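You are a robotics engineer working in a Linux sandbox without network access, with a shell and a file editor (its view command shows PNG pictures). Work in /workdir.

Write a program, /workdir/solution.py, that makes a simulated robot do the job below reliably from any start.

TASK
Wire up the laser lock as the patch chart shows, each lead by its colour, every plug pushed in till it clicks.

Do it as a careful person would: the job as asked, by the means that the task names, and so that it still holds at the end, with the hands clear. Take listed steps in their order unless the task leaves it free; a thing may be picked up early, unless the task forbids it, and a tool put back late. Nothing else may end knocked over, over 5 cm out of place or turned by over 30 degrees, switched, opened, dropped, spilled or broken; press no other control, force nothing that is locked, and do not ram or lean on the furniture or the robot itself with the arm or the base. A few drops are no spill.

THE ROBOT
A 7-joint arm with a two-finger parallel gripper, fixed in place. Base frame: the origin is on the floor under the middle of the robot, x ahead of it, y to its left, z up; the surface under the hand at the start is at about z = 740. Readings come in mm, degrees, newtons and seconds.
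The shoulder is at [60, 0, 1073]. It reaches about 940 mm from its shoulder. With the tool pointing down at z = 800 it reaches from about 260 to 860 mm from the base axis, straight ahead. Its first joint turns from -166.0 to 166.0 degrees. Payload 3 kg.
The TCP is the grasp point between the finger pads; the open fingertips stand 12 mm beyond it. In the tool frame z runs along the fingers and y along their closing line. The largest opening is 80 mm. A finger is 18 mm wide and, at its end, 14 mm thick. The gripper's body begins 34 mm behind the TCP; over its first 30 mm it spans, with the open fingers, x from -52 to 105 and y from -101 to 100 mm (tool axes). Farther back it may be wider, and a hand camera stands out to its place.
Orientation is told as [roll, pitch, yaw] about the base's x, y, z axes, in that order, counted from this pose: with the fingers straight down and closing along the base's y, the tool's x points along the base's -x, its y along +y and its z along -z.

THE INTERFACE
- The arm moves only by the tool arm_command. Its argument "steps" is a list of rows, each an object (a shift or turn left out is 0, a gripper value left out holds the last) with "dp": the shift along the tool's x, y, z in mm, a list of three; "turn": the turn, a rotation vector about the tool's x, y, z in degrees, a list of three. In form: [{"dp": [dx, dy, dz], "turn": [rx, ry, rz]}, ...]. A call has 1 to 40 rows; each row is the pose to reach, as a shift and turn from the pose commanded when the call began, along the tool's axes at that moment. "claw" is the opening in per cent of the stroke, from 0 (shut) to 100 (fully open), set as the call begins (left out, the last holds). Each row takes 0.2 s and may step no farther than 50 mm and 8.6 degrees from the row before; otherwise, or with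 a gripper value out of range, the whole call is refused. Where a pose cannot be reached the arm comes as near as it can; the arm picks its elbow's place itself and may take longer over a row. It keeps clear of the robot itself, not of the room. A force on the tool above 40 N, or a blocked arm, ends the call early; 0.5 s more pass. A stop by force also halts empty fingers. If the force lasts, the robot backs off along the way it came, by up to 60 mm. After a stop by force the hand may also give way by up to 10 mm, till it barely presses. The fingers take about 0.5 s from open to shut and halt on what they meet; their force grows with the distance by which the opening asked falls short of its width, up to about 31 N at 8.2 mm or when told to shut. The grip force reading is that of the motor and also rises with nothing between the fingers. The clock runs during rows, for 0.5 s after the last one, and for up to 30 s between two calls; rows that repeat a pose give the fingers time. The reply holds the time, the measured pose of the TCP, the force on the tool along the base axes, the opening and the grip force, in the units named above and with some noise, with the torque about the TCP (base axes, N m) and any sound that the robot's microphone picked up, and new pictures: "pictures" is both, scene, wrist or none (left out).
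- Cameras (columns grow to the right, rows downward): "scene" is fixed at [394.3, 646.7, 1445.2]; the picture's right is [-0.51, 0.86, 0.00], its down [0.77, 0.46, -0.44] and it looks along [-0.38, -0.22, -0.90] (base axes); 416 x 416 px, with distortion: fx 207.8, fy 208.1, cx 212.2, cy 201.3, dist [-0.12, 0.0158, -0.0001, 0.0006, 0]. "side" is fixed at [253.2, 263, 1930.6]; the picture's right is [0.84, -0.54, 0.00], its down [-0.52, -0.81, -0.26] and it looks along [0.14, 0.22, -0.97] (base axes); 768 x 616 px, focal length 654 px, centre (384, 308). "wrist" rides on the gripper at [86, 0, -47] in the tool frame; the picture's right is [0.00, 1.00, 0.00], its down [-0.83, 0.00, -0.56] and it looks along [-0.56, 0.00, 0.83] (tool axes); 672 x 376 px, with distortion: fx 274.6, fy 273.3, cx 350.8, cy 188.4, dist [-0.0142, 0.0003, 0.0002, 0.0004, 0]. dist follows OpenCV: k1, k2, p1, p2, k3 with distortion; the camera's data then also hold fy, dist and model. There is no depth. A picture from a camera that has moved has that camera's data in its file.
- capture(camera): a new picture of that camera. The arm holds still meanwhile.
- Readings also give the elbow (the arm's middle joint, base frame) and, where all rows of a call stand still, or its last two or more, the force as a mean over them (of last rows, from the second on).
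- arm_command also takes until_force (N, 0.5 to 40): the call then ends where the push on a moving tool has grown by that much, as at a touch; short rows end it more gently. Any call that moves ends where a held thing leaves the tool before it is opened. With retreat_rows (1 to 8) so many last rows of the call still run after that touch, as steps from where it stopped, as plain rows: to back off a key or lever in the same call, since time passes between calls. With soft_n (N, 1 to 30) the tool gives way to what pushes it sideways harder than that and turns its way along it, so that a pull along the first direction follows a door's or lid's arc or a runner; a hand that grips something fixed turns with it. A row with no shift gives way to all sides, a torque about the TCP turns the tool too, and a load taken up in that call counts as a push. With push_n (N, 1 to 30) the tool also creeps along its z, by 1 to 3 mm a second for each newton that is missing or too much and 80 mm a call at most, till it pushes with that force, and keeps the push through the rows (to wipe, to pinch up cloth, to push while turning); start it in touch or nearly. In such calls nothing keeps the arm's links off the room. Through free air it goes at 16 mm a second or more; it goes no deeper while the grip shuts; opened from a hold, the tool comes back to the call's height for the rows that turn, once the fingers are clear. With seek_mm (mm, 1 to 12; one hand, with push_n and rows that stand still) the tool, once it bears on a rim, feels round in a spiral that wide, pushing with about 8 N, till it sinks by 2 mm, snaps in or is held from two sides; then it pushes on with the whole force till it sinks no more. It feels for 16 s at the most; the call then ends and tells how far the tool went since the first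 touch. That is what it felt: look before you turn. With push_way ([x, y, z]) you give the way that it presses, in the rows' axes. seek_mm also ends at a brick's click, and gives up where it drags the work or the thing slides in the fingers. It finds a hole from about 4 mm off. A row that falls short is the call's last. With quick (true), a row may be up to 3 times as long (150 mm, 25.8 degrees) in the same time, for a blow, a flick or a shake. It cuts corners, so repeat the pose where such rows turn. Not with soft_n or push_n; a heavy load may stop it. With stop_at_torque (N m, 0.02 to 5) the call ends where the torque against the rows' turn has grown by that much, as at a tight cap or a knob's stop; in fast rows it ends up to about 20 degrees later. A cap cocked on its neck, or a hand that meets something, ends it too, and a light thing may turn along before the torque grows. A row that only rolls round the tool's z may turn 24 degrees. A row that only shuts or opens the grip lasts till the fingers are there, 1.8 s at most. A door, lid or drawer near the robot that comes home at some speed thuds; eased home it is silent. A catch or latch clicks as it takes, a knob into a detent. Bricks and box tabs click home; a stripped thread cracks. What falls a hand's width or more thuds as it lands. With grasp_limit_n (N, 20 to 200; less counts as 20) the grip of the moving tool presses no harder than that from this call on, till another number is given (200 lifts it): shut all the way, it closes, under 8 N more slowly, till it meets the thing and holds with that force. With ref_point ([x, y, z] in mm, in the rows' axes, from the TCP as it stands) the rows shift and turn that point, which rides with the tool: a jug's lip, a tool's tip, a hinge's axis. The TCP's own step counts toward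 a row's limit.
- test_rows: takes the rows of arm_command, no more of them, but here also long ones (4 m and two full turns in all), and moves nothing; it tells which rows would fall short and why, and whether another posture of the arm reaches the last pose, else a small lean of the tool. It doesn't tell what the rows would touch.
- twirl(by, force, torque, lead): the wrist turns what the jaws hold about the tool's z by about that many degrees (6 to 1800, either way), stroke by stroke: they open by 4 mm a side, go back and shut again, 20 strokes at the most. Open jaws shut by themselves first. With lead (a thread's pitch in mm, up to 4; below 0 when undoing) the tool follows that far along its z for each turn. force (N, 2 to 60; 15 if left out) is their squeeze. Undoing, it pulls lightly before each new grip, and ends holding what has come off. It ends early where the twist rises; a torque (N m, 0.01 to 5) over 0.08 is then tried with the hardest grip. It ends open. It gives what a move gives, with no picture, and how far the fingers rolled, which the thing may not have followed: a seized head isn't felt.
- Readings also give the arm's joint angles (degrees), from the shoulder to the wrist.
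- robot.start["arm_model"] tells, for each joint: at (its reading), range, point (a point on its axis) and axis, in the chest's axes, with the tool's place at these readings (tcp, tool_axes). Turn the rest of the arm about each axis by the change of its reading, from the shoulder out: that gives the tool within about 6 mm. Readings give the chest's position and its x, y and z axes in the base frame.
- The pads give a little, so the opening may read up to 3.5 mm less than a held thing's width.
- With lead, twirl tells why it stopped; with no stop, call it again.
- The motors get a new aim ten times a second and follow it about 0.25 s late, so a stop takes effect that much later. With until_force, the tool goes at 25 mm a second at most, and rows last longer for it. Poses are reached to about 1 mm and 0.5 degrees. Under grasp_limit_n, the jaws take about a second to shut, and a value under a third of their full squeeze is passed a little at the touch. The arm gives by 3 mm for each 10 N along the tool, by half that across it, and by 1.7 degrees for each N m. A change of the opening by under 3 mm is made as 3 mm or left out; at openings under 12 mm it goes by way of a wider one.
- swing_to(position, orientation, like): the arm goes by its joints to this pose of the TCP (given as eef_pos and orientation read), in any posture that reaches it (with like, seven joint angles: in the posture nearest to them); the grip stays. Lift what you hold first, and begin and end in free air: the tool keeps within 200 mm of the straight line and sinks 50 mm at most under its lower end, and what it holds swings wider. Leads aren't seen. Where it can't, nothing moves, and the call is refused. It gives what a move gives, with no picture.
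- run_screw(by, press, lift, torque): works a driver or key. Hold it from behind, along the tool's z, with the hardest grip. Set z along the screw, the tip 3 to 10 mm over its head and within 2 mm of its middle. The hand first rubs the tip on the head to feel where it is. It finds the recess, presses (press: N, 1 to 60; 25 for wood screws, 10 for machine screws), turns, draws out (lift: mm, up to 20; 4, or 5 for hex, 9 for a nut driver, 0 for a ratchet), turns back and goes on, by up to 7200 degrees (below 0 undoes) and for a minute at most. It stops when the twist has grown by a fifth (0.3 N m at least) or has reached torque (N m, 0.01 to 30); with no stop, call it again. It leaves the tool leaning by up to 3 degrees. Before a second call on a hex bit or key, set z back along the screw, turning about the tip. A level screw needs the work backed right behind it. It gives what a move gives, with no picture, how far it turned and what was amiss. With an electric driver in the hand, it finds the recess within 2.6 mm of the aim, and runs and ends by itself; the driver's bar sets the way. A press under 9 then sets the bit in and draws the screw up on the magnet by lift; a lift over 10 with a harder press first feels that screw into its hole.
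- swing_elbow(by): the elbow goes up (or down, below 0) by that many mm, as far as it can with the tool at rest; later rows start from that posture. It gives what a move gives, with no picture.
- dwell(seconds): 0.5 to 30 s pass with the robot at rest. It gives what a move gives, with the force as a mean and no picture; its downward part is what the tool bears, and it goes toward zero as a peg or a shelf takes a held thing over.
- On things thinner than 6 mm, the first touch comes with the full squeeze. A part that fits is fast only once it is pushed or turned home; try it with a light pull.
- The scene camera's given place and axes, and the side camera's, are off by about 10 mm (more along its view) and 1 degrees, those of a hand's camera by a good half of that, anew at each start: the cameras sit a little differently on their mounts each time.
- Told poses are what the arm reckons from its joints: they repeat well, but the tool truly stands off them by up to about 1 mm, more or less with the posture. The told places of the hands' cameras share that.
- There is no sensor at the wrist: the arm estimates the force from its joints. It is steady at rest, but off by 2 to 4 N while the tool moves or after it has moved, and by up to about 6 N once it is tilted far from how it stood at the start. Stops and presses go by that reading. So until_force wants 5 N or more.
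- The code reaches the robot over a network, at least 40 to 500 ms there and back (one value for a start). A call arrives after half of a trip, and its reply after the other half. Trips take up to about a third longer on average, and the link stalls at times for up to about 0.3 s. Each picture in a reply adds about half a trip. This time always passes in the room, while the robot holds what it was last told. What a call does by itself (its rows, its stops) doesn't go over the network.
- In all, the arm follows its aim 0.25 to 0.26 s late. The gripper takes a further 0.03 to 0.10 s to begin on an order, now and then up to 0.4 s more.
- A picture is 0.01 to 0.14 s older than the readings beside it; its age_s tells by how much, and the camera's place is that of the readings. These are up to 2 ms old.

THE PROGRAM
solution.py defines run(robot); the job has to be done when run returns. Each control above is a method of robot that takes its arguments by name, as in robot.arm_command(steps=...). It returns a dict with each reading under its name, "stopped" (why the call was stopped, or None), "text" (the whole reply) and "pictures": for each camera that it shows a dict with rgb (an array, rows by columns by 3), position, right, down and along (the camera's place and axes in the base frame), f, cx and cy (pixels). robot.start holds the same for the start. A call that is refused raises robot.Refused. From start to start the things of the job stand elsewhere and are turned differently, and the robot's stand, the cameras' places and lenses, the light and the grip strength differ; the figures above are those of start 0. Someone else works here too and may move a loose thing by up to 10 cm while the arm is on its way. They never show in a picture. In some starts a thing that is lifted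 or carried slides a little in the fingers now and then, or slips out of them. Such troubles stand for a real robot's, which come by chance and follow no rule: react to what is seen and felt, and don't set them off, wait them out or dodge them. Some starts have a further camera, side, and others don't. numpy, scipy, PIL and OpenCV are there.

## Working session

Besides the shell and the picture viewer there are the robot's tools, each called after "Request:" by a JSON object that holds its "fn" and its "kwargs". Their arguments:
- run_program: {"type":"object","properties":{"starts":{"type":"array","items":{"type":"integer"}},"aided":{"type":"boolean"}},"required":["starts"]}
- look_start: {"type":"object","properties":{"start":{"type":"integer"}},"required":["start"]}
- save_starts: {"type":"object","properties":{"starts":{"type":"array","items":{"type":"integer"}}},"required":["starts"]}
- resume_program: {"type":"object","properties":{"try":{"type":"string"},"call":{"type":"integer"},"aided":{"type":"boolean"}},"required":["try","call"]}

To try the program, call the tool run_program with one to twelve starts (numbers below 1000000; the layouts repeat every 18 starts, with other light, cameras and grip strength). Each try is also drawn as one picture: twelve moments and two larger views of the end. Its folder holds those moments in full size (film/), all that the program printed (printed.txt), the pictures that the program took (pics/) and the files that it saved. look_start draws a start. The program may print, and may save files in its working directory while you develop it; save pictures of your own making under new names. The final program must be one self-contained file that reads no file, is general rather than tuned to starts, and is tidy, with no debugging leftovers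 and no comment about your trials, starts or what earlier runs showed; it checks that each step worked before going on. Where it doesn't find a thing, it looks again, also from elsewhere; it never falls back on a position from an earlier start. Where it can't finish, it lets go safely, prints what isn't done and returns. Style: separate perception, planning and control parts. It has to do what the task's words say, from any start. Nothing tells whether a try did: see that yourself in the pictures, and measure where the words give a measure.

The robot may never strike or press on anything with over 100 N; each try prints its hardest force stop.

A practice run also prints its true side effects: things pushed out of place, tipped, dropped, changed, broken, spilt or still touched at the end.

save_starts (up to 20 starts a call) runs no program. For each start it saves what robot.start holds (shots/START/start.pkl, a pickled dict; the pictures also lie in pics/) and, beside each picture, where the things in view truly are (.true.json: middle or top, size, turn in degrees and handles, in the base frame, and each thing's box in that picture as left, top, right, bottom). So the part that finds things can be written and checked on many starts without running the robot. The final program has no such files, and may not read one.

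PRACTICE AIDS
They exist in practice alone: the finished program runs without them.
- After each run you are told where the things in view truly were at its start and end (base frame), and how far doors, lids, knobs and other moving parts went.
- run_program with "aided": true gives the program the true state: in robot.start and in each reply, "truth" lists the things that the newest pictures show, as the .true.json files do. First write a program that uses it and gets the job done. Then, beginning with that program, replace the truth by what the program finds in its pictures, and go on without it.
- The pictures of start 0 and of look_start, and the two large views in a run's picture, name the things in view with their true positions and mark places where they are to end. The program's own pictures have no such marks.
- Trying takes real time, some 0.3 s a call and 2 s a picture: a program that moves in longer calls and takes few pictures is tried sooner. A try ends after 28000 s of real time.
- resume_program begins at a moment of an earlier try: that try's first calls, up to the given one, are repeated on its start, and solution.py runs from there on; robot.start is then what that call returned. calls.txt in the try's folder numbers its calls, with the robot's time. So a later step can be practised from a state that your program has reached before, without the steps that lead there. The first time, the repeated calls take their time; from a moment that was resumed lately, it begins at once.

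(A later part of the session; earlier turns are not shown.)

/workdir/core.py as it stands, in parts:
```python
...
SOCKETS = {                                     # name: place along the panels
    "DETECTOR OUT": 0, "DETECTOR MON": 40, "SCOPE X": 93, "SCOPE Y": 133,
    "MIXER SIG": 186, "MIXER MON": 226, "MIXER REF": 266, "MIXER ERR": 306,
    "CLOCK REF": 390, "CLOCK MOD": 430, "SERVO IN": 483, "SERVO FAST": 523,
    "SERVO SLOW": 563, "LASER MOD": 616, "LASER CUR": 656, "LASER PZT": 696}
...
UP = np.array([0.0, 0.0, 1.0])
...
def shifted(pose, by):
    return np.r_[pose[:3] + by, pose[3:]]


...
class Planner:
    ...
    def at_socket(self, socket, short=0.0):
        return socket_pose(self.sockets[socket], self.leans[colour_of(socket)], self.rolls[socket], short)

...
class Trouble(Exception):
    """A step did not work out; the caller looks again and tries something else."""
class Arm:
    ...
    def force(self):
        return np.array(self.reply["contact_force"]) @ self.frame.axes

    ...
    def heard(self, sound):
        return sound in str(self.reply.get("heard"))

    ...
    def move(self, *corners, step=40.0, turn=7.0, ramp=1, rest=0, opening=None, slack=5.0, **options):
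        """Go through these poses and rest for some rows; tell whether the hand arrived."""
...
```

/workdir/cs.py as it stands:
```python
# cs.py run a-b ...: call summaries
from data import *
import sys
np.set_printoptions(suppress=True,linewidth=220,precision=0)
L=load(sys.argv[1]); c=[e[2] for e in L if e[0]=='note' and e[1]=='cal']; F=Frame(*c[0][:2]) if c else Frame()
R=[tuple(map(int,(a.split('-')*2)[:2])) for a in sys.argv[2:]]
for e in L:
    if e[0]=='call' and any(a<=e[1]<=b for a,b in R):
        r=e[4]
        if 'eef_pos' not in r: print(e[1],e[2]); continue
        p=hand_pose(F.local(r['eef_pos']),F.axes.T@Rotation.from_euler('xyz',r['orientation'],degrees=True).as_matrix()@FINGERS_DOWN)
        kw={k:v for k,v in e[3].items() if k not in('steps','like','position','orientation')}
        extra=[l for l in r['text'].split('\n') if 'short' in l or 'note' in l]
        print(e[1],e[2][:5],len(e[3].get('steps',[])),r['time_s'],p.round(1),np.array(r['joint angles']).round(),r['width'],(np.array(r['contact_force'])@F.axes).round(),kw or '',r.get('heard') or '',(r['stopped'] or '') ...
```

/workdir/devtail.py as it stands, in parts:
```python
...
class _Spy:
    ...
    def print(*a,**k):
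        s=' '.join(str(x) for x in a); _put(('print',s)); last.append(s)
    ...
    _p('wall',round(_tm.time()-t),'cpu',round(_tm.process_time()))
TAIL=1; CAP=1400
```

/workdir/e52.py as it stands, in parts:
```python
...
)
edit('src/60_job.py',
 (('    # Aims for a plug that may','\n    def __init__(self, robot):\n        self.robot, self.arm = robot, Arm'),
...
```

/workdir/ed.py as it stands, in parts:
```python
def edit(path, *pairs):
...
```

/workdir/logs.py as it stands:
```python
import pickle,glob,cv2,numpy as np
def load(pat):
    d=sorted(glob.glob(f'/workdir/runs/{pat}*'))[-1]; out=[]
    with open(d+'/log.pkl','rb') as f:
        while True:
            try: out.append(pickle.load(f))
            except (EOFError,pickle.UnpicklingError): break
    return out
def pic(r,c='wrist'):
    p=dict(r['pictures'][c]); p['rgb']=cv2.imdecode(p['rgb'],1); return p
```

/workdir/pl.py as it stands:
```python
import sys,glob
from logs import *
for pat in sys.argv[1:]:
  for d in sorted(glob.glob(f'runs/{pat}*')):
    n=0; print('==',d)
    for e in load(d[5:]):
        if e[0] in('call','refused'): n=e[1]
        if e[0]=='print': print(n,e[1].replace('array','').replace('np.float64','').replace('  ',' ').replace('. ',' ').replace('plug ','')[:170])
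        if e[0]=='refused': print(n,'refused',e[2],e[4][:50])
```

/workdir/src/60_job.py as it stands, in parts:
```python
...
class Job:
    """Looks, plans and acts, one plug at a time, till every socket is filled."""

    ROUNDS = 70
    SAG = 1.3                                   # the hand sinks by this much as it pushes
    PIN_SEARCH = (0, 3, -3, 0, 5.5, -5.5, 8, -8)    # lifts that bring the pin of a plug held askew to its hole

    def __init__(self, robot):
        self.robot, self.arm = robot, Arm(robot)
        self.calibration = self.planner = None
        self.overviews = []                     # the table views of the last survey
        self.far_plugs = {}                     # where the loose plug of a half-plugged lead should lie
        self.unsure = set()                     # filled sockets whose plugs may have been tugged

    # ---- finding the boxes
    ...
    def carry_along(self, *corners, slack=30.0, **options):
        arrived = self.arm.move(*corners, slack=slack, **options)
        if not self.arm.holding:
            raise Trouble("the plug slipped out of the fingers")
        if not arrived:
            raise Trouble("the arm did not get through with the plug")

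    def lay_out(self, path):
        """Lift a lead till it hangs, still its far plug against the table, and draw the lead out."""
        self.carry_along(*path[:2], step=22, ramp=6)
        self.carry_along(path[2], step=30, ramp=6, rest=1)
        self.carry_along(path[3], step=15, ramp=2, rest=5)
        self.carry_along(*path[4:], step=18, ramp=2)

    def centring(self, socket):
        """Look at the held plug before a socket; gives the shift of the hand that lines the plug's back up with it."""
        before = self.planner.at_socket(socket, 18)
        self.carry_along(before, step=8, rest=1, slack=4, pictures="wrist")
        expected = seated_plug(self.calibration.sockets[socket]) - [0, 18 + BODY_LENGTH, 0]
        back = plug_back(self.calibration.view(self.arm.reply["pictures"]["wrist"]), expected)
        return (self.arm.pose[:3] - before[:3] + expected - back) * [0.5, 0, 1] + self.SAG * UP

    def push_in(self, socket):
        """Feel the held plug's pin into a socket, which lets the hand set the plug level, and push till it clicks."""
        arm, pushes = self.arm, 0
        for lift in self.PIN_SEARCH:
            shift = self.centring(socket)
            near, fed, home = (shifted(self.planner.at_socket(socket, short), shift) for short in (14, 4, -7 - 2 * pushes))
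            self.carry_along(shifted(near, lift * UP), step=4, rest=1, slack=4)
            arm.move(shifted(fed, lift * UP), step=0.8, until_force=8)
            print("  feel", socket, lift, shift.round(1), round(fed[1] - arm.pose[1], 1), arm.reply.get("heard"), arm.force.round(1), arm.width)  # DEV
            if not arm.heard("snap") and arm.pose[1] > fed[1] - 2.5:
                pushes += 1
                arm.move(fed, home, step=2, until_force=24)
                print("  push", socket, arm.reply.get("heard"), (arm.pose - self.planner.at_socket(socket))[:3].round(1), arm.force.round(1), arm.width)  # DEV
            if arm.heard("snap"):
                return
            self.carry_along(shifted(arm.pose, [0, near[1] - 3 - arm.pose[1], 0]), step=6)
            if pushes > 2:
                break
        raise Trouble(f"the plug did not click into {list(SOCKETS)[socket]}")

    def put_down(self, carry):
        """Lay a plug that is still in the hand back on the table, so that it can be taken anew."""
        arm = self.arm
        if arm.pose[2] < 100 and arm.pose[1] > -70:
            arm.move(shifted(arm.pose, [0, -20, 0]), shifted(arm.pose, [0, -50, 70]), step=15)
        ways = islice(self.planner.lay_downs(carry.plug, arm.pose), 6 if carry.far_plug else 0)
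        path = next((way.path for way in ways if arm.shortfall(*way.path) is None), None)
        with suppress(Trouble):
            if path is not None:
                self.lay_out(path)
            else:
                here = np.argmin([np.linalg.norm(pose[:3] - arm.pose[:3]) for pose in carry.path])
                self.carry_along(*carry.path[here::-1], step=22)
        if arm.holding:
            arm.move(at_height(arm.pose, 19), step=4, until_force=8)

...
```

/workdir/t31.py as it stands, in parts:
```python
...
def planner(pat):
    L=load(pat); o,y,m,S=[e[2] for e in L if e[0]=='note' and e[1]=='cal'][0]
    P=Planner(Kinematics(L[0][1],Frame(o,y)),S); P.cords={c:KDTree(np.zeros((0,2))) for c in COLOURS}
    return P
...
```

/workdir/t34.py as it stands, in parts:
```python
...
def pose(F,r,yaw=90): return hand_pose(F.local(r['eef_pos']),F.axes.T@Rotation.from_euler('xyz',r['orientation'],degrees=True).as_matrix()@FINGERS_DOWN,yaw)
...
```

View /workdir/runs/022_start182/film.png

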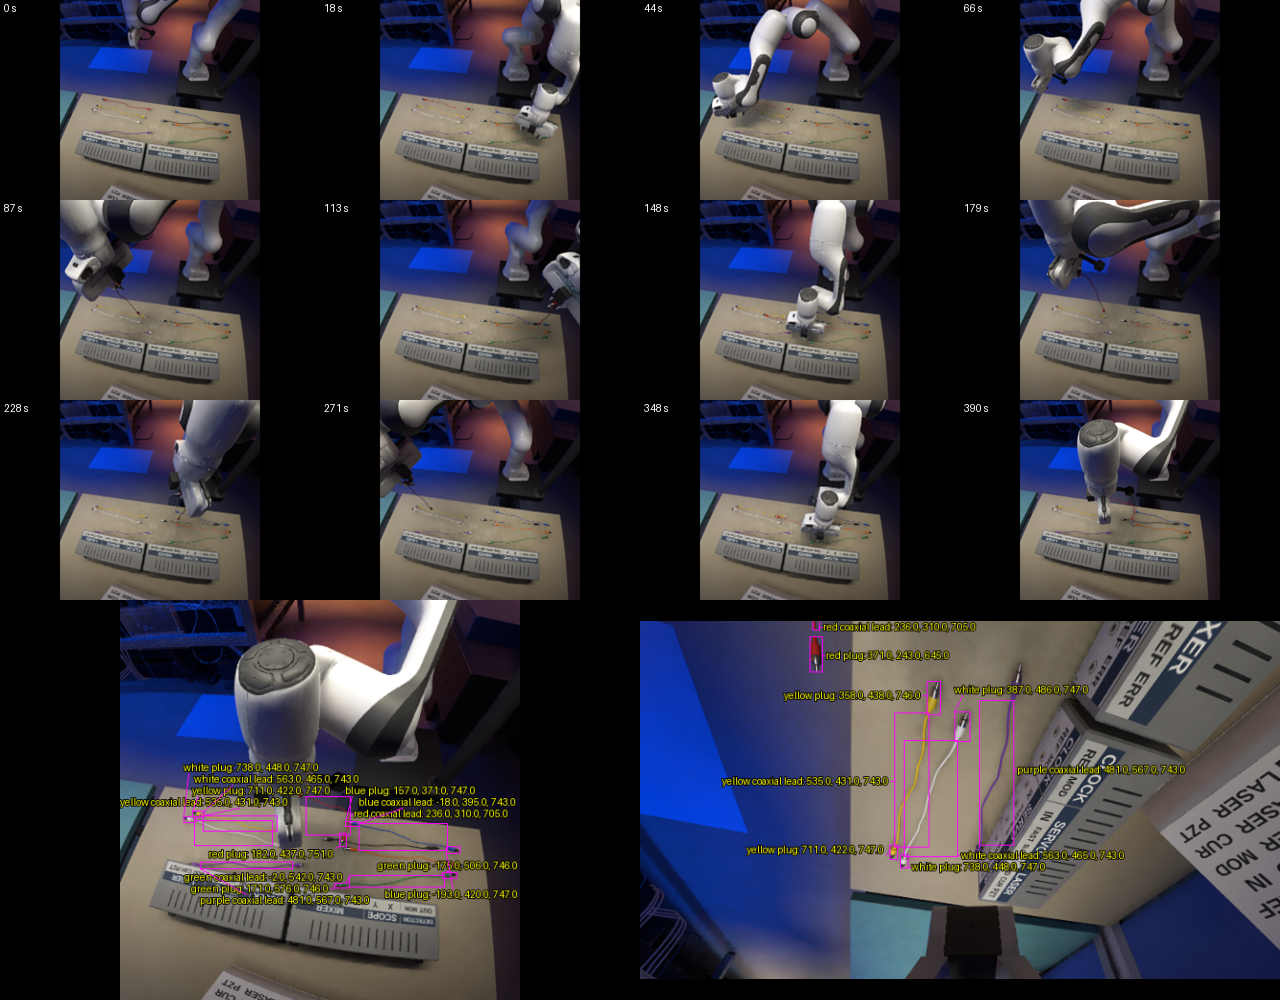

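```bash
cd /workdir && cat t59.py; python3 t59.py 020 2>&1 | cut -c1-170 | head -150; cat exp_stress.py; grep -n "def plug_back" -A32 src/20_plugs.py
```

```text
from t46 import *
import pickle
rows=[]
for d in sorted(glob.glob(f'runs/{sys.argv[1]}*')):
    L=load(d[5:]); o,y,m,S=[e[2] for e in L if e[0]=='note' and e[1]=='cal'][0]; F=Frame(o,y); calls=[]; stress=0;k=0
    for e in L:
        if e[0]=='call' and 'eef_pos' in e[4]:
            calls.append(e)
            if e[3].get('claw')==0: k=0
        if e[0]=='print':
            s=e[1].split()
            if s[0]=='STRESS': stress=int(s[1])
            if 'clicked' in s or 'trying' in s: stress=0
            if s[0]=='feel':
                a,b=held(calls[-2][4],F),held(calls[-1][4],F); so=S[int(s[1])]
                for x in (a,b):
                    if x: x.pop('r')
                short=-23-F.local(calls[-1][4]['eef_pos'])[1]+so[1]
                rows.append(dict(run=d[-3:],n=calls[-1][1],k=k,stress=stress,lift=float(s[2]),a=a,b=b,s=so,short=short,stopped=calls[-1][4]['stopped'],snap=None,si=int(s[1]),line=e[1],text=calls[-1][4]['text'])); k+=1
            if s[0]=='push':
                c=held(calls[-1][4],F)
                if c: c.pop('r')
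                rows[-1].update(snap='snap' in s,c=c)
pickle.dump(rows,open('feel.pkl','wb'))
first=[r for r in rows if r['k']==0 and not r['stress']]
print(len(first),'short',np.percentile([r['short'] for r in first],[0,5,25,50,75,90,95,100]),'pushed',sum(r['snap'] is not None for r in first),'snap',sum(bool(r['snap']) for r in first))
T=[r for r in first if r['b']]
print('true plug short',np.percentile([r['s'][1]-r['b']['c'][1]-13.5 for r in T],[0,5,25,50,75,90,95,100]))
print('relx',np.percentile([r['b']['rel'][0] for r in T],[0,5,25,50,75,90,95,100]))
for r in rows:
    if r['a'] and r['b'] and (r['stress'] or r['snap'] is False):
        a,b=r['a'],r['b']; c=r.get('c')
        print(r['run'],r['n'],a['name'][:3],'S',r['stress'],'k',r['k'],'lift',r['lift'],'h',round((a['c']-r['s'])[2],1),'p',a['pitch'],'| hand',round(r['short'],1),'plug',round(r['s'][1]-b['c'][1]-13.5,1),'h',round((b['c']-r['s'])[2],1),'p',b['pitch'],'x',round(b['rel'][0],1),'|',r['snap'],c and (round(r['s'][1]-c['c'][1]-13.5,1),round((c['c']-r['s'])[2],1),c['pitch'],round(c['rel'][0],1)))
print(rows[0]['text'])
158 short [ 4.8  5.   5.5  5.8  6.3  7.5  8.1 15.5] pushed 123 snap 123
true plug short [3.4 5.9 6.4 6.8 7.4 8.1 8.8 9.5]
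relx [ 6.4  7.   7.9  8.5  9.1  9.8 10.2 18.3]
170 380 red S -6 k 0 lift 0.0 h 4.5 p 6 | hand 9.9 plug 7.6 h 3.5 p 5 x 11.8 | None None
170 384 red S -6 k 1 lift 3.0 h 6.5 p 5 | hand 9.4 plug 6.9 h 6.5 p 5 x 12.0 | None None
170 388 red S -6 k 2 lift -3.0 h 0.5 p 6 | hand 7.6 plug 5.5 h -0.5 p 5 x 11.7 | None None
170 392 red S -6 k 3 lift 0.0 h 3.5 p 5 | hand 9.9 plug 7.6 h 3.5 p 5 x 11.8 | None None
170 396 red S -6 k 4 lift 5.5 h 8.5 p 5 | hand 8.8 plug 6.9 h 9.5 p 5 x 11.4 | None None
170 400 red S -6 k 5 lift -5.5 h -1.5 p 5 | hand 9.9 plug 8.3 h -1.5 p 7 x 11.1 | None None
170 404 red S -6 k 6 lift 8.0 h 12.5 p 7 | hand 8.6 plug 6.2 h 11.5 p 7 x 12.0 | None None
170 408 red S -6 k 7 lift -8.0 h -3.5 p 7 | hand 9.7 plug 7.6 h -3.5 p 7 x 11.6 | None None
170 489 blu S 10 k 0 lift 0.0 h 1.5 p -10 | hand 5.1 plug 8.8 h 0.5 p -10 x 5.8 | False (np.float64(8.8), np.float64(0.5), -10, np.float64(5.4))
170 494 blu S 10 k 1 lift 3.0 h 4.5 p -10 | hand 4.1 plug 8.1 h 3.5 p -10 x 5.5 | False (np.float64(8.8), np.float64(4.5), -6, np.float64(5.1))
170 499 blu S 10 k 2 lift -3.0 h -0.5 p -6 | hand 4.7 plug 8.8 h -0.5 p -6 x 5.4 | False (np.float64(8.1), np.float64(1.5), -6, np.float64(5.4))
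170 566 whi S -9 k 0 lift 0.0 h 4.5 p 9 | hand 9.6 plug 8.2 h 5.5 p 9 x 10.8 | None None
170 570 whi S -9 k 1 lift 3.0 h 7.5 p 9 | hand 9.3 plug 7.5 h 7.5 p 9 x 11.3 | None None
170 574 whi S -9 k 2 lift -3.0 h 2.5 p 9 | hand 10.3 plug 8.2 h -1.5 p 8 x 11.6 | None None
170 578 whi S -9 k 3 lift 0.0 h 3.5 p 8 | hand 10.3 plug 8.9 h 4.5 p 8 x 11.0 | None None
170 582 whi S -9 k 4 lift 5.5 h 9.5 p 8 | hand 9.2 plug 7.5 h 9.5 p 8 x 11.2 | None None
170 586 whi S -9 k 5 lift -5.5 h -1.5 p 8 | hand 8.4 plug 6.1 h -1.5 p 8 x 11.7 | None None
170 590 whi S -9 k 6 lift 8.0 h 12.5 p 8 | hand 9.2 plug 7.5 h 11.5 p 8 x 11.1 | None None
170 594 whi S -9 k 7 lift -8.0 h -4.5 p 8 | hand 10.2 plug 8.2 h -2.5 p 11 x 11.4 | None None
170 662 gre S 4 k 0 lift 0.0 h 0.5 p -4 | hand 7.8 plug 5.8 h 2.5 p -2 x 11.4 | None None
170 666 gre S 4 k 1 lift 3.0 h 4.5 p -2 | hand 6.8 plug 5.8 h 3.5 p -4 x 10.6 | None None
170 670 gre S 4 k 2 lift -3.0 h -0.5 p -4 | hand 9.9 plug 7.9 h -1.5 p -4 x 11.4 | None None
170 674 gre S 4 k 3 lift 0.0 h 1.5 p -4 | hand 7.6 plug 5.8 h 2.5 p -2 x 11.3 | None None
170 678 gre S 4 k 4 lift 5.5 h 7.5 p -2 | hand 9.9 plug 8.6 h 6.5 p -2 x 10.9 | None None
170 682 gre S 4 k 5 lift -5.5 h -3.5 p -2 | hand 9.0 plug 7.2 h -4.5 p -2 x 11.3 | None None
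170 686 gre S 4 k 6 lift 8.0 h 9.5 p -2 | hand 8.7 plug 7.2 h 9.5 p -2 x 11.0 | None None
170 690 gre S 4 k 7 lift -8.0 h -6.5 p -2 | hand 8.9 plug 7.2 h -6.5 p -2 x 11.2 | None None
171 98 yel S -6 k 0 lift 0.0 h 2.7 p 6 | hand 8.5 plug 8.2 h 2.7 p 7 x 9.8 | None None
171 102 yel S -6 k 1 lift 3.0 h 6.7 p 7 | hand 7.5 plug 7.2 h 6.7 p 6 x 9.9 | None None
171 106 yel S -6 k 2 lift -3.0 h -0.3 p 7 | hand 5.9 plug 6.2 h -1.3 p 4 x 9.3 | True (np.float64(-0.8), np.float64(-0.3), 4, np.float64(9.2))
171 167 whi S 10 k 0 lift 0.0 h -0.3 p -10 | hand 4.6 plug 8.3 h -0.3 p -10 x 5.8 | False (np.float64(8.3), np.float64(-0.3), -10, np.float64(5.4))
171 172 whi S 10 k 1 lift 3.0 h 1.7 p -9 | hand 3.7 plug 7.3 h 3.7 p -8 x 5.9 | False (np.float64(2.3), np.float64(-1.3), 5, np.float64(4.7))
171 177 whi S 10 k 2 lift -3.0 h 0.7 p 4 | hand 4.1 plug 8.3 h -0.3 p 2 x 5.3 | True (np.float64(-0.7), np.float64(1.7), -2, np.float64(4.4))
172 115 whi S 6 k 0 lift 0.0 h -0.5 p -5 | hand 7.5 plug 8.4 h 1.5 p -2 x 8.6 | None None
172 119 whi S 6 k 1 lift 3.0 h 3.5 p -2 | hand 5.9 plug 6.4 h 2.5 p -5 x 9.0 | True (np.float64(-0.6), np.float64(0.5), 0, np.float64(8.6))
172 311 red S 10 k 0 lift 0.0 h -0.5 p -10 | hand 4.4 plug 8.5 h -0.5 p -10 x 5.4 | False (np.float64(8.5), np.float64(-0.5), -11, np.float64(5.2))
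172 316 red S 10 k 1 lift 3.0 h 1.5 p -10 | hand 3.4 plug 7.5 h 2.5 p -10 x 5.4 | False (np.float64(8.5), np.float64(-0.5), -11, np.float64(5.1))
172 321 red S 10 k 2 lift -3.0 h -2.5 p -10 | hand 4.5 plug 8.5 h -3.5 p -10 x 5.4 | False (np.float64(6.5), np.float64(-2.5), -15, np.float64(5.6))
172 546 yel S 13 k 0 lift 0.0 h -0.5 p -13 | hand 4.4 plug 8.5 h -1.5 p -13 x 5.5 | False (np.float64(7.5), np.float64(-1.5), -14, np.float64(5.1))
172 551 yel S 13 k 1 lift 3.0 h 2.5 p -13 | hand 4.5 plug 8.5 h 2.5 p -13 x 5.5 | False (np.float64(7.5), np.float64(-2.5), -14, np.float64(5.0))
172 556 yel S 13 k 2 lift -3.0 h -3.5 p -14 | hand 4.5 plug 8.5 h -3.5 p -14 x 5.5 | False (np.float64(6.5), np.float64(-1.5), -15, np.float64(6.0))
176 330 blu S 10 k 0 lift 0.0 h -1.7 p -10 | hand 5.6 plug 8.7 h -0.7 p -10 x 6.3 | False (np.float64(8.7), np.float64(-0.7), -11, np.float64(6.5))
176 335 blu S 10 k 1 lift 3.0 h 2.3 p -10 | hand 4.8 plug 8.0 h 2.3 p -10 x 6.3 | False (np.float64(8.7), np.float64(2.3), -5, np.float64(5.6))
176 340 blu S 10 k 2 lift -3.0 h -2.7 p -5 | hand 5.4 plug 8.7 h -2.7 p -5 x 6.2 | False (np.float64(8.7), np.float64(-0.7), -5, np.float64(5.8))
176 512 whi S 0 k 1 lift 3.0 h 6.3 p 4 | hand 6.0 plug 8.1 h 6.3 p 4 x 7.4 | False (np.float64(5.3), np.float64(-1.7), 27, np.float64(5.2))
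176 517 whi S 0 k 2 lift -3.0 h -3.7 p 28 | hand 3.9 plug 8.8 h -3.7 p 28 x 4.6 | False (np.float64(5.3), np.float64(-1.7), 30, np.float64(5.0))
176 522 whi S 0 k 3 lift 0.0 h -0.7 p 30 | hand 3.6 plug 8.1 h -0.7 p 30 x 5.0 | False (np.float64(5.3), np.float64(-1.7), 33, np.float64(4.3))
176 559 whi S 4 k 0 lift 0.0 h 0.3 p -2 | hand 5.1 plug 6.7 h 1.3 p -2 x 7.9 | True (np.float64(-0.4), np.float64(0.3), -1, np.float64(8.0))
176 647 yel S 13 k 0 lift 0.0 h -0.7 p -13 | hand 4.6 plug 8.3 h -1.7 p -13 x 5.9 | False (np.float64(7.6), np.float64(-1.7), -16, np.float64(5.7))
176 652 yel S 13 k 1 lift 3.0 h 2.3 p -15 | hand 4.9 plug 9.0 h 2.3 p -15 x 5.4 | False (np.float64(6.9), np.float64(-2.7), -17, np.float64(6.2))
176 657 yel S 13 k 2 lift -3.0 h -4.7 p -16 | hand 3.9 plug 8.3 h -4.7 p -16 x 5.1 | False (np.float64(7.6), np.float64(-1.7), -17, np.float64(5.2))
177 312 yel S -9 k 0 lift 0.0 h 0.7 p 9 | hand 10.2 plug 8.8 h 0.7 p 9 x 10.9 | None None
177 316 yel S -9 k 1 lift 3.0 h 4.7 p 9 | hand 9.3 plug 7.8 h 4.7 p 9 x 11.0 | None None
177 320 yel S -9 k 2 lift -3.0 h -1.3 p 9 | hand 7.5 plug 5.8 h -2.3 p 6 x 11.3 | None None
177 324 yel S -9 k 3 lift 0.0 h 0.7 p 7 | hand 10.5 plug 8.8 h 1.7 p 7 x 11.2 | None None
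177 328 yel S -9 k 4 lift 5.5 h 6.7 p 7 | hand 9.2 plug 7.8 h 6.7 p 7 x 10.9 | None None
177 332 yel S -9 k 5 lift -5.5 h -3.3 p 7 | hand 8.2 plug 6.8 h -3.3 p 7 x 10.9 | None None
177 336 yel S -9 k 6 lift 8.0 h 9.7 p 7 | hand 9.3 plug 7.8 h 9.7 p 7 x 11.0 | None None
177 340 yel S -9 k 7 lift -8.0 h -6.3 p 8 | hand 10.4 plug 8.8 h -6.3 p 8 x 11.1 | None None
177 540 blu S 13 k 0 lift 0.0 h -3.3 p -23 | hand 3.8 plug 10.0 h -4.3 p -23 x 3.3 | False (np.float64(6.0), np.float64(-3.3), -24, np.float64(3.4))
177 545 blu S 13 k 1 lift 3.0 h -0.3 p -24 | hand 3.8 plug 10.0 h -0.3 p -23 x 3.3 | False (np.float64(6.0), np.float64(-3.3), -24, np.float64(3.6))
177 550 blu S 13 k 2 lift -3.0 h -6.3 p -24 | hand 7.5 plug 14.0 h -7.3 p -24 x 3.0 | None None
177 554 blu S 13 k 3 lift 0.0 h -3.3 p -24 | hand 4.0 plug 10.0 h -3.3 p -24 x 3.5 | False (np.float64(6.0), np.float64(-3.3), -24, np.float64(3.5))
178 113 blu S 10 k 0 lift 0.0 h -1.9 p -10 | hand 6.1 plug 9.3 h -0.9 p -10 x 6.3 | False (np.float64(9.3), np.float64(-0.9), -10, np.float64(5.9))
178 118 blu S 10 k 1 lift 3.0 h 3.1 p -10 | hand 4.6 plug 8.3 h 2.1 p -9 x 5.8 | False (np.float64(8.3), np.float64(3.1), -7, np.float64(5.9))
178 123 blu S 10 k 2 lift -3.0 h -2.9 p -7 | hand 5.7 plug 9.3 h -2.9 p -7 x 5.9 | False (np.float64(9.3), np.float64(-2.9), -9, np.float64(4.6))
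178 207 yel S -9 k 0 lift 0.0 h 3.1 p 10 | hand 8.1 plug 8.0 h 4.1 p 10 x 9.6 | None None
178 211 yel S -9 k 1 lift 3.0 h 5.1 p 10 | hand 7.6 plug 8.0 h 6.1 p 10 x 9.1 | None None
178 215 yel S -9 k 2 lift -3.0 h -0.9 p 10 | hand 8.4 plug 9.0 h -0.9 p 10 x 8.9 | None None
178 219 yel S -9 k 3 lift 0.0 h 3.1 p 10 | hand 8.3 plug 8.0 h 3.1 p 10 x 9.8 | None None
178 223 yel S -9 k 4 lift 5.5 h 7.1 p 10 | hand 8.0 plug 8.0 h 9.1 p 10 x 9.5 | None None
178 227 yel S -9 k 5 lift -5.5 h -2.9 p 10 | hand 6.6 plug 7.0 h -2.9 p 8 x 9.1 | None None
178 231 yel S -9 k 6 lift 8.0 h 10.1 p 9 | hand 7.8 plug 8.0 h 11.1 p 9 x 9.3 | None None
178 235 yel S -9 k 7 lift -8.0 h -5.9 p 9 | hand 7.4 plug 8.0 h -4.9 p 11 x 8.9 | None None
178 402 whi S 13 k 0 lift 0.0 h -1.9 p -13 | hand 4.7 plug 8.2 h -1.9 p -13 x 6.0 | False (np.float64(8.2), np.float64(-2.9), -18, np.float64(3.4))
178 407 whi S 13 k 1 lift 3.0 h 1.1 p -18 | hand 4.9 plug 11.2 h 1.1 p -17 x 3.2 | False (np.float64(7.2), np.float64(-2.9), -22, np.float64(1.9))
178 412 whi S 13 k 2 lift -3.0 h -5.9 p -22 | hand 3.9 plug 11.2 h -6.9 p -21 x 2.1 | False (np.float64(6.2), np.float64(-3.9), -27, np.float64(1.1))
179 110 red S -4 k 0 lift 0.0 h 3.1 p 5 | hand 8.5 plug 7.7 h 3.1 p 5 x 10.3 | None None
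179 114 red S -4 k 1 lift 3.0 h 6.1 p 5 | hand 7.8 plug 7.0 h 6.1 p 6 x 10.3 | None None
179 118 red S -4 k 2 lift -3.0 h 0.1 p 5 | hand 6.1 plug 5.6 h 0.1 p 4 x 10.1 | True (np.float64(-1.5), np.float64(0.1), 3, np.float64(10.1))
179 353 yel S 10 k 0 lift 0.0 h 0.1 p -9 | hand 5.9 plug 7.6 h 0.1 p -10 x 7.9 | False (np.float64(7.6), np.float64(0.1), -10, np.float64(7.8))
179 358 yel S 10 k 1 lift 3.0 h 3.1 p -10 | hand 5.1 plug 6.9 h 5.1 p -9 x 7.7 | True (np.float64(-1.6), np.float64(2.1), -3, np.float64(7.5))
179 465 gre S -9 k 0 lift 0.0 h 4.1 p 9 | hand 9.1 plug 7.7 h 4.1 p 9 x 10.9 | None None
179 469 gre S -9 k 1 lift 3.0 h 7.1 p 9 | hand 8.1 plug 7.0 h 7.1 p 9 x 10.5 | None None
179 473 gre S -9 k 2 lift -3.0 h 1.1 p 9 | hand 9.3 plug 8.4 h 1.1 p 9 x 10.3 | None None
179 477 gre S -9 k 3 lift 0.0 h 4.1 p 9 | hand 8.8 plug 7.0 h 4.1 p 9 x 11.2 | None None
179 481 gre S -9 k 4 lift 5.5 h 9.1 p 8 | hand 8.2 plug 7.0 h 9.1 p 9 x 10.7 | None None
179 485 gre S -9 k 5 lift -5.5 h -0.9 p 9 | hand 6.9 plug 5.6 h -1.9 p 7 x 10.8 | None None
179 489 gre S -9 k 6 lift 8.0 h 11.1 p 7 | hand 8.4 plug 7.0 h 11.1 p 7 x 10.9 | None None
179 493 gre S -9 k 7 lift -8.0 h -4.9 p 7 | hand 9.3 plug 8.4 h -4.9 p 7 x 10.4 | None None
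180 118 blu S 6 k 0 lift 0.0 h 0.0 p -6 | hand 6.1 plug 7.5 h 2.0 p -3 x 8.1 | True (np.float64(-0.5), np.float64(2.0), -2, np.float64(7.6))
180 218 red S -6 k 0 lift 0.0 h 3.0 p 6 | hand 9.2 plug 8.6 h 3.0 p 6 x 10.1 | None None
180 222 red S -6 k 1 lift 3.0 h 6.0 p 6 | hand 8.5 plug 7.6 h 6.0 p 6 x 10.4 | None None
180 226 red S -6 k 2 lift -3.0 h 1.0 p 6 | hand 6.5 plug 5.6 h -1.0 p 5 x 10.5 | None None
180 230 red S -6 k 3 lift 0.0 h 2.0 p 5 | hand 8.8 plug 8.6 h 1.0 p 5 x 9.7 | None None
180 234 red S -6 k 4 lift 5.5 h 8.0 p 5 | hand 8.4 plug 7.6 h 8.0 p 5 x 10.3 | None None
180 238 red S -6 k 5 lift -5.5 h -3.0 p 5 | hand 7.2 plug 6.6 h -2.0 p 8 x 10.1 | None None
180 242 red S -6 k 6 lift 8.0 h 11.0 p 7 | hand 8.1 plug 7.6 h 11.0 p 7 x 10.0 | None None
180 246 red S -6 k 7 lift -8.0 h -5.0 p 8 | hand 9.1 plug 8.6 h -5.0 p 8 x 10.0 | None None
180 328 gre S 10 k 0 lift 0.0 h 0.0 p -9 | hand 5.5 plug 8.5 h 1.0 p -10 x 6.5 | False (np.float64(8.5), np.float64(1.0), -9, np.float64(6.2))
180 333 gre S 10 k 1 lift 3.0 h 4.0 p -8 | hand 4.4 plug 7.5 h 4.0 p -8 x 6.4 | True (np.float64(-0.5), np.float64(2.0), -3, np.float64(5.5))
180 567 yel S 13 k 0 lift 0.0 h -2.0 p -13 | hand 4.3 plug 7.8 h -1.0 p -13 x 6.0 | False (np.float64(6.8), np.float64(-2.0), -15, np.float64(6.3))
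180 572 yel S 13 k 1 lift 3.0 h 1.0 p -15 | hand 4.3 plug 8.8 h 2.0 p -14 x 5.0 | False (np.float64(6.8), np.float64(-1.0), -15, np.float64(6.0))
180 577 yel S 13 k 2 lift -3.0 h -4.0 p -15 | hand 3.5 plug 7.8 h -5.0 p -15 x 5.2 | False (np.float64(6.8), np.float64(-2.0), -16, np.float64(6.0))
181 87 blu S -9 k 0 lift 0.0 h 0.9 p 32 | hand 1.5 plug -5.0 h 9.9 p 72 x 16.0 | False (np.float64(-8.0), np.float64(9.9), 86, np.float64(14.0))
181 92 blu S -9 k 1 lift 3.0 h 12.9 p 86 | hand 3.5 plug -1.0 h 12.9 p 86 x 14.0 | False (np.float64(-8.0), np.float64(9.9), 87, np.float64(14.1))
181 97 blu S -9 k 2 lift -3.0 h 6.9 p 86 | hand 4.3 plug 0.0 h 6.9 p 87 x 13.8 | False (np.float64(-8.0), np.float64(9.9), 88, np.float64(14.0))
181 171 whi S 4 k 0 lift 0.0 h -1.1 p -4 | hand 7.5 plug 8.8 h -1.1 p -4 x 8.2 | None None
181 175 whi S 4 k 1 lift 3.0 h 2.9 p -3 | hand 5.7 plug 6.8 h 1.9 p -6 x 8.5 | True (np.float64(-0.2), np.float64(0.9), -3, np.float64(8.5))
182 120 red S -6 k 0 lift 0.0 h 0.3 p 6 | hand 9.3 plug 4.4 h -0.7 p 3 x 14.5 | None None
182 124 red S -6 k 1 lift 3.0 h 2.3 p 3 | hand 13.0 plug 8.4 h 2.3 p 3 x 14.1 | None None
182 128 red S -6 k 2 lift -3.0 h -2.7 p 3 | hand 11.8 plug 7.4 h -1.7 p 5 x 13.9 | None None
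182 132 red S -6 k 3 lift 0.0 h 0.3 p 5 | hand 9.9 plug 5.4 h -0.7 p 2 x 14.0 | None None
182 136 red S -6 k 4 lift 5.5 h 5.3 p 2 | hand 13.0 plug 8.4 h 5.3 p 2 x 14.1 | None None
182 140 red S -6 k 5 lift -5.5 h -4.7 p 3 | hand 13.1 plug 8.4 h -5.7 p 2 x 14.2 | None None
182 144 red S -6 k 6 lift 8.0 h 8.3 p 2 | hand 12.1 plug 7.4 h 8.3 p 2 x 14.2 | None None
182 148 red S -6 k 7 lift -8.0 h -7.7 p 2 | hand 11.9 plug 7.4 h -7.7 p 2 x 14.0 | None None
182 212 yel S 10 k 0 lift 0.0 h -0.7 p -9 | hand 6.7 plug 8.4 h -0.7 p -10 x 7.9 | None None
182 216 yel S 10 k 1 lift 3.0 h 2.3 p -9 | hand 5.6 plug 7.4 h 3.3 p -8 x 7.8 | True (np.float64(-0.6), np.float64(0.3), 0, np.float64(7.7))
182 374 blu S 4 k 0 lift 0.0 h 0.3 p -4 | hand 5.6 plug 7.7 h 1.3 p -4 x 7.5 | True (np.float64(-0.3), np.float64(1.3), -3, np.float64(7.8))
183 112 yel S -9 k 0 lift 0.0 h 3.1 p 11 | hand 9.9 plug 10.0 h 3.1 p 10 x 9.4 | None None
183 116 yel S -9 k 1 lift 3.0 h 6.1 p 10 | hand 9.4 plug 9.0 h 6.1 p 10 x 9.9 | None None
183 120 yel S -9 k 2 lift -3.0 h 0.1 p 10 | hand 10.3 plug 10.0 h 0.1 p 10 x 9.8 | None None
183 124 yel S -9 k 3 lift 0.0 h 3.1 p 10 | hand 9.1 plug 9.0 h 4.1 p 10 x 9.6 | None None
183 128 yel S -9 k 4 lift 5.5 h 9.1 p 11 | hand 9.3 plug 9.0 h 9.1 p 10 x 9.8 | None None
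183 132 yel S -9 k 5 lift -5.5 h -1.9 p 11 | hand 8.3 plug 8.0 h -2.9 p 8 x 9.8 | None None
183 136 yel S -9 k 6 lift 8.0 h 12.1 p 8 | hand 9.3 plug 9.0 h 11.1 p 8 x 9.8 | None None
183 140 yel S -9 k 7 lift -8.0 h -4.9 p 8 | hand 10.1 plug 10.0 h -3.9 p 11 x 9.6 | None None
183 254 blu S 4 k 0 lift 0.0 h 0.1 p -4 | hand 6.5 plug 8.5 h 1.1 p -2 x 7.5 | None None
183 258 blu S 4 k 1 lift 3.0 h 3.1 p -2 | hand 5.6 plug 8.5 h 2.1 p -4 x 6.7 | True (np.float64(0.5), np.float64(1.1), -4, np.float64(6.7))
183 327 whi S 13 k 0 lift 0.0 h -1.9 p -13 | hand 5.0 plug 9.6 h -0.9 p -13 x 4.9 | False (np.float64(8.6), np.float64(-0.9), -23, np.float64(1.6))
183 332 whi S 13 k 1 lift 3.0 h 1.1 p -23 | hand 4.4 plug 12.6 h 0.1 p -23 x 1.2 | False (np.float64(6.6), np.float64(-2.9), -25, np.float64(1.1))
183 337 whi S 13 k 2 lift -3.0 h -5.9 p -24 | hand 4.2 plug 12.6 h -5.9 p -24 x 1.0 | False (np.float64(6.6), np.float64(-2.9), -26, np.float64(1.3))
183 596 gre S -6 k 0 lift 0.0 h 3.1 p 6 | hand 8.2 plug 9.9 h 4.1 p 6 x 7.8 | None None
183 600 gre S -6 k 1 lift 3.0 h 6.1 p 6 | hand 7.2 plug 8.9 h 5.1 p 6 x 7.8 | None None
183 604 gre S -6 k 2 lift -3.0 h 0.1 p 6 | hand 7.4 plug 8.9 h -1.9 p 4 x 8.1 | None None
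183 608 gre S -6 k 3 lift 0.0 h 3.1 p 5 | hand 8.2 plug 9.9 h 3.1 p 5 x 7.8 | None None
183 612 gre S -6 k 4 lift 5.5 h 8.1 p 5 | hand 7.1 plug 8.9 h 8.1 p 5 x 7.6 | None None
183 616 gre S -6 k 5 lift -5.5 h -2.9 p 5 | hand 8.4 plug 9.9 h -2.9 p 5 x 8.0 | None None
183 620 gre S -6 k 6 lift 8.0 h 11.1 p 5 | hand 7.3 plug 8.9 h 11.1 p 5 x 7.8 | None None
183 624 gre S -6 k 7 lift -8.0 h -5.9 p 5 | hand 8.1 plug 9.9 h -5.9 p 5 x 7.7 | None None
184 117 blu S 10 k 0 lift 0.0 h -0.0 p -7 | hand 5.3 plug 8.4 h -0.0 p -7 x 6.4 | True (np.float64(-0.6), np.float64(-0.0), 0, np.float64(5.7))
184 354 gre S 13 k 0 lift 0.0 h -2.0 p -15 | hand 3.6 plug 6.4 h -3.0 p -16 x 6.8 | False (np.float64(5.4), np.float64(-1.0), -21, np.float64(3.9))
184 359 gre S 13 k 1 lift 3.0 h -0.0 p -21 | hand 5.2 plug 11.4 h -0.0 p -20 x 3.3 | False (np.float64(3.4), np.float64(-3.0), -39, np.float64(0.0))
184 364 gre S 13 k 2 lift -3.0 h -10.0 p -42 | hand 7.0 plug 16.4 h -10.0 p -41 x 0.0 | None None
184 368 gre S 13 k 3 lift 0.0 h -1.0 p -42 | hand 3.7 plug 13.4 h 1.0 p -42 x -0.2 | False (np.float64(1.4), np.float64(-0.0), -45, np.float64(-0.1))
time_s: 95.6

_pick,_gf=Job.pick,Job.grasp_for
_N=[0,0]
def pick(self,carry):
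    _N[0]+=1; _N[1]=0
    if _N[0]%3==0 and carry.plug.at[1]<-135 and carry.socket is not None:
        _N[1]=(6,-6,10,-9,4,13,-4)[(_N[0]//3+int(abs(self.calibration.frame.origin[0])))%7]; print('  STRESS',_N[1])
    return _pick(self,carry)
def grasp_for(self,plug,carry):
    g=_gf(self,plug,carry); g[4]+=_N[1]; g[2]=max(g[2],fingertip_drop(g[4])+1.5); return g
Job.pick,Job.grasp_for=pick,grasp_for
230:def plug_back(view, expected):
231-    """The middle of the held plug's round back, in the upright plane through the place where it is expected."""
232-    image = np.log(blur(view.rgb.astype(np.float32), 0.6) + 8)
233-    spots = grid(expected - [2.5, 0, 7], [0.25, 0, 0], [0, 0, 0.2], 21, 61).reshape(-1, 1, 3)
234-    ring = heading(np.zeros(48), np.arange(48) * 7.5).T
235-    edge = view.sample(spots + (PLUG_R - 0.6) * ring, image) - view.sample(spots + (PLUG_R + 0.4) * ring, image)
236-    edge += edge - edge.mean(axis=2, keepdims=True)                     # a change of tint counts double
237-    return spots[np.tanh(np.linalg.norm(edge, axis=2) / 0.45).mean(axis=1).argmax(), 0]
238-
239-
```

```bash
cd /workdir && python3 -c "
import pickle,numpy as np,re
rows=pickle.load(open('feel.pkl','rb'))
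by={}
for r in rows:
    if r['k']==0 and r['a']:
        z=float(re.search(r'\[(.*?)\]',r['line'])[1].split()[2])
        p=r['a']['pitch']
        by.setdefault(int(np.clip(round(p/3)*3,-15,12)),[]).append(z)
for k in sorted(by): print(k,len(by[k]),np.percentile(by[k],[0,25,50,75,100]).round(1))
"
```

```text
-15 2 [-2.9 -2.2 -1.4 -0.7  0. ]
-12 5 [-0.4 -0.3 -0.2  0.3  1.1]
-9 11 [-2.5 -1.   0.3  1.   1.5]
-6 5 [-2.  -1.7  0.7  0.9  2. ]
-3 8 [-1.   0.4  0.7  1.2  2.4]
0 86 [-1.8  0.7  1.1  1.6  4.4]
3 5 [1.1 1.5 1.8 2.6 3.1]
6 6 [-1.2  0.5  0.7  1.   2. ]
9 4 [0.1 0.8 1.2 1.4 1.7]
12 2 [-3.8 -2.4 -1.   0.4  1.8]
```

```bash
cd /workdir && cat ed.py && python3 - <<'EOF'
from ed import edit
edit('src/60_job.py',
('''    PIN_SEARCH = (0, 3, -3, 0, 5.5, -5.5, 8, -8)    # lifts that bring the pin of a plug held askew to its hole
''','''    PIN_SEARCH = (0, 3, -3, 5.5, -5.5)          # lifts that bring the pin of a plug held askew to its hole
'''),
('''        self.carry_along(path[3], step=15, ramp=2, rest=5)
''','''        self.carry_along(path[3], step=15, ramp=2, rest=3)
        self.carry_along(shifted(path[3], 15 * UP), step=1.2)
        self.carry_along(path[3], step=3, rest=2)
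'''),
('''still its far plug against the table, and draw''','''still its far plug by two dabs on the table, and draw'''),
(('    def push_in(self, socket):','    def put_down(self, carry):'),'''    def draw_back(self, to):
        """Take the held plug straight back from a socket, and then over to a pose before it."""
        here = self.arm.pose
        self.carry_along(shifted(here, [0, min(0, to[1] - here[1]), 0]), to, step=4, rest=1, slack=4)

    def touch(self, start):
        """Go gently on from a pose before a socket till the pin touches; gives how far that is."""
        self.draw_back(start)
        self.arm.move(shifted(start, [0, 12, 0]), step=0.8, until_force=8)
        print("  touch", round(start[2], 1), round(self.arm.pose[1] - start[1], 1), self.arm.reply.get("heard"))  # DEV
        return self.arm.pose[1] - start[1]

    def push_in(self, socket):
        """Push the held plug home till it clicks; if it won't go, feel for the height at which its pin goes deepest."""
        arm = self.arm
        for attempt in range(3):
            shift = self.centring(socket)
            near, home = (shifted(self.planner.at_socket(socket, short), shift) for short in (14, -7 - 2 * attempt))
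            self.touch(max((shifted(near, lift * UP) for lift in self.PIN_SEARCH), key=self.touch) if attempt else near)
            level = np.r_[near[0], arm.pose[1] + 1.5, near[2:]]
            arm.move(level, home, step=2, until_force=24)
            print("  push", socket, attempt, shift.round(1), arm.reply.get("heard"), (arm.pose - self.planner.at_socket(socket))[:3].round(1), arm.force.round(1), arm.width)  # DEV
            if arm.heard("snap"):
                return
            self.draw_back(self.planner.at_socket(socket, 18))
        raise Trouble(f"the plug did not click into {list(SOCKETS)[socket]}")

'''))
EOF
sed -n '/def centring/,/def put_down/p' src/60_job.py; sed -i 's/CAP=1400/CAP=2200/' devtail.py
```

```text
def edit(path, *pairs):
    s=open(path).read()
    for old,new in pairs:
        if isinstance(old,tuple):
            a=s.index(old[0]); b=s.index(old[1],a) if old[1] else len(s); s=s[:a]+new+s[b:]
        else:
            assert s.count(old)==1,(path,old,s.count(old)); s=s.replace(old,new)
    open(path,'w').write(s)
    def centring(self, socket):
        """Look at the held plug before a socket; gives the shift of the hand that lines the plug's back up with it."""
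        before = self.planner.at_socket(socket, 18)
        self.carry_along(before, step=8, rest=1, slack=4, pictures="wrist")
        expected = seated_plug(self.calibration.sockets[socket]) - [0, 18 + BODY_LENGTH, 0]
        back = plug_back(self.calibration.view(self.arm.reply["pictures"]["wrist"]), expected)
        return (self.arm.pose[:3] - before[:3] + expected - back) * [0.5, 0, 1] + self.SAG * UP

    def draw_back(self, to):
        """Take the held plug straight back from a socket, and then over to a pose before it."""
        here = self.arm.pose
        self.carry_along(shifted(here, [0, min(0, to[1] - here[1]), 0]), to, step=4, rest=1, slack=4)

    def touch(self, start):
        """Go gently on from a pose before a socket till the pin touches; gives how far that is."""
        self.draw_back(start)
        self.arm.move(shifted(start, [0, 12, 0]), step=0.8, until_force=8)
        print("  touch", round(start[2], 1), round(self.arm.pose[1] - start[1], 1), self.arm.reply.get("heard"))  # DEV
        return self.arm.pose[1] - start[1]

    def push_in(self, socket):
        """Push the held plug home till it clicks; if it won't go, feel for the height at which its pin goes deepest."""
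        arm = self.arm
        for attempt in range(3):
            shift = self.centring(socket)
            near, home = (shifted(self.planner.at_socket(socket, short), shift) for short in (14, -7 - 2 * attempt))
            self.touch(max((shifted(near, lift * UP) for lift in self.PIN_SEARCH), key=self.touch) if attempt else near)
            level = np.r_[near[0], arm.pose[1] + 1.5, near[2:]]
            arm.move(level, home, step=2, until_force=24)
            print("  push", socket, attempt, shift.round(1), arm.reply.get("heard"), (arm.pose - self.planner.at_socket(socket))[:3].round(1), arm.force.round(1), arm.width)  # DEV
            if arm.heard("snap"):
                return
            self.draw_back(self.planner.at_socket(socket, 18))
        raise Trouble(f"the plug did not click into {list(SOCKETS)[socket]}")

    def put_down(self, carry):
```

```bash
cd /workdir && python3 pl.py 018 | grep -n "==\|trying\|barred" | head -60; python3 cs.py 018_start168 492-516
```

```text
1:== runs/018_start161
70:306  barred [-76 35 18 35 26  0.]
71:306 trying again: the arm would not get behind the green plug
99:== runs/018_start162
192:== runs/018_start163
287:== runs/018_start164
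379:== runs/018_start165
477:== runs/018_start166
571:== runs/018_start167
618:229 trying again: the did not click into MIXER SIG
641:337 trying again: the did not click into LASER PZT
676:497 trying again: no can be taken
678:514 trying again: no can be taken
680:531 trying again: no can be taken
682:548 trying again: no can be taken
684:565 trying again: no can be taken
686:582 trying again: no can be taken
688:599 trying again: no can be taken
690:616 trying again: no can be taken
694:== runs/018_start168
757:319 trying again: the did not click into MIXER REF
796:497 trying again: the arm did not get through with the plug
801:514 trying again: the arm did not get through with the plug
811:== runs/018_start169
840:167  barred [ 808 -169 410 157  6  0.]
841:167 trying again: the arm would not get through with the black plug
843:180  barred [ 808 -169 410 157  6  0.]
844:180 trying again: the arm would not get through with the black plug
916:== runs/018_start173
935:115 trying again: the slipped out of the fingers
1025:== runs/018_start174
1093:306 trying again: the slipped out of the fingers
1131:== runs/018_start175
492 arm_c 2 959.9 [ 353. -168.   35.   -3.   21.   -0.] [102.  26. -28. 142. -39.  14. 118.] 20.5 [ 3.  0. -0.]    
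493 arm_c 6 961.6 [ 352. -168.   19.   -3.   21.   -0.] [109.  30. -33. 143. -28.  10. 112.] 20.5 [ 1. -1.  1.] {'until_force': 10}   
494 arm_c 3 963.0 [ 352. -168.   19.   -3.   21.   -0.] [109.  30. -33. 143. -28.  10. 112.] 11.2 [ 0. -0.  1.] {'claw': 0.0}   
495 arm_c 29 969.0 [ 40. -76.  96.  90.  19.   0.] [127.  23. -18. 138.  -1.   2.  23.] 11.2 [ 1. -1. -1.]    ["out of reach, approached as far as the arm can: row 27 (row 27: the arm would meet the robot's body; short by 23.0 mm and 2.0 degrees)"]
496 arm_c 26 974.7 [ 352. -167.   45.   -1.   21.    0.] [116.  27. -39. 145. -23.  11. 104.] 11.2 [ 1. -1. -0.]    
497 arm_c 7 976.7 [ 352. -166.   20.   -1.   21.   -0.] [117.  33. -38. 144. -13.   8.  98.] 11.2 [ 3. -0.  1.] {'until_force': 8}   
498 arm_c 3 978.0 [ 352. -167.   20.   -1.   21.   -0.] [117.  33. -38. 144. -13.   8.  98.] 23.4 [ 3. -0.  1.] {'claw': 28.75}   
499 arm_c 4 979.5 [ 352. -166.  149.   -1.   21.   -0.] [137.   8. -61. 146. -30.  28. 104.] 23.4 [ 3. -1. -1.]    
500 arm_c 1 980.7 [ 352. -166.  149.   -1.   21.   -0.] [137.   8. -61. 146. -30.  28. 104.] 80.0 [ 3. -2. -1.] {'claw': 100.0}   
501 swing 0 984.1 [ 366. -123.  207.   90.  -29.   -0.] [ 74.  18.   1. 111.  -8.  79. -12.] 80.0 [ 1.  1. -0.]    
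502 arm_c 1 984.9 [ 366. -123.  207.   90.  -29.   -0.] [ 74.  18.   1. 111.  -8.  79. -12.] 80.0 [ 1.  1. -0.] {'pictures': 'wrist'}   
503 swing 0 988.8 [ 329. -166.  140.    3.   21.   -0.] [ 84.   4.  -7. 147. -42.  30. 112.] 80.0 [ 3.  1. -0.]    
504 arm_c 1 989.5 [ 330. -166.  140.    3.   21.   -0.] [ 84.   4.  -7. 147. -42.  30. 111.] 80.0 [ 3.  1. -1.] {'pictures': 'wrist'}   
505 test_rows
506 arm_c 1 991.0 [ 350. -166.  130.    4.   21.    0.] [ 82.   7.  -9. 146. -45.  27. 110.] 20.9 [ 0. -2. -1.] {'claw': 26.25}   
507 arm_c 3 992.2 [ 351. -166.   58.    5.   21.   -0.] [ 94.  20. -21. 143. -50.  16. 118.] 20.9 [ 3. -0.  1.] {'pictures': 'wrist'}   
508 arm_c 2 993.6 [ 351. -166.   35.    4.   21.    0.] [100.  26. -28. 142. -48.  11. 119.] 20.9 [ 1. -1. -1.]    
509 arm_c 6 995.4 [ 350. -166.   19.    4.   21.   -0.] [108.  30. -33. 143. -36.   7. 111.] 20.9 [3. 1. 0.] {'until_force': 10}   
510 arm_c 3 996.7 [ 349. -166.   19.    4.   21.   -0.] [108.  30. -33. 143. -36.   7. 111.] 11.6 [2. 0. 0.] {'claw': 0.0}   
511 arm_c 28 1002.5 [ 40. -67.  88.  90.  20.  -0.] [124.  25. -16. 136.  -6.   2.  27.] 11.6 [-1.  0. -0.]    ["out of reach, approached as far as the arm can: row 26 (row 26: the arm would meet the robot's body; short by 11.0 mm and 1.0 degrees)"]
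512 arm_c 7 1004.4 [  41. -117.  159.   90.   20.   -0.] [138.   9. -30. 146. -16.   8.  35.] 11.6 [ 0.  1. -2.]    
513 arm_c 24 1009.8 [ 349. -166.   44.    3.   21.   -0.] [116.  27. -39. 145. -25.   9. 102.] 11.6 [ 1. -0. -1.]    
514 arm_c 7 1012.1 [ 349. -166.   20.    3.   21.    0.] [115.  32. -37. 144. -19.   6. 100.] 11.6 [ 1. -0.  1.] {'until_force': 8}  stopped in row 7: the force on the tool changed by as much a 
515 arm_c 3 1013.4 [ 349. -166.   20.    3.   21.    0.] [115.  32. -37. 144. -19.   6. 100.] 22.6 [ 1. -0.  1.] {'claw': 28.75}   
516 arm_c 4 1014.8 [ 349. -166.  150.    3.   21.    0.] [132.   6. -57. 147. -34.  27. 103.] 22.6 [ 1.  0. -2.]    
```

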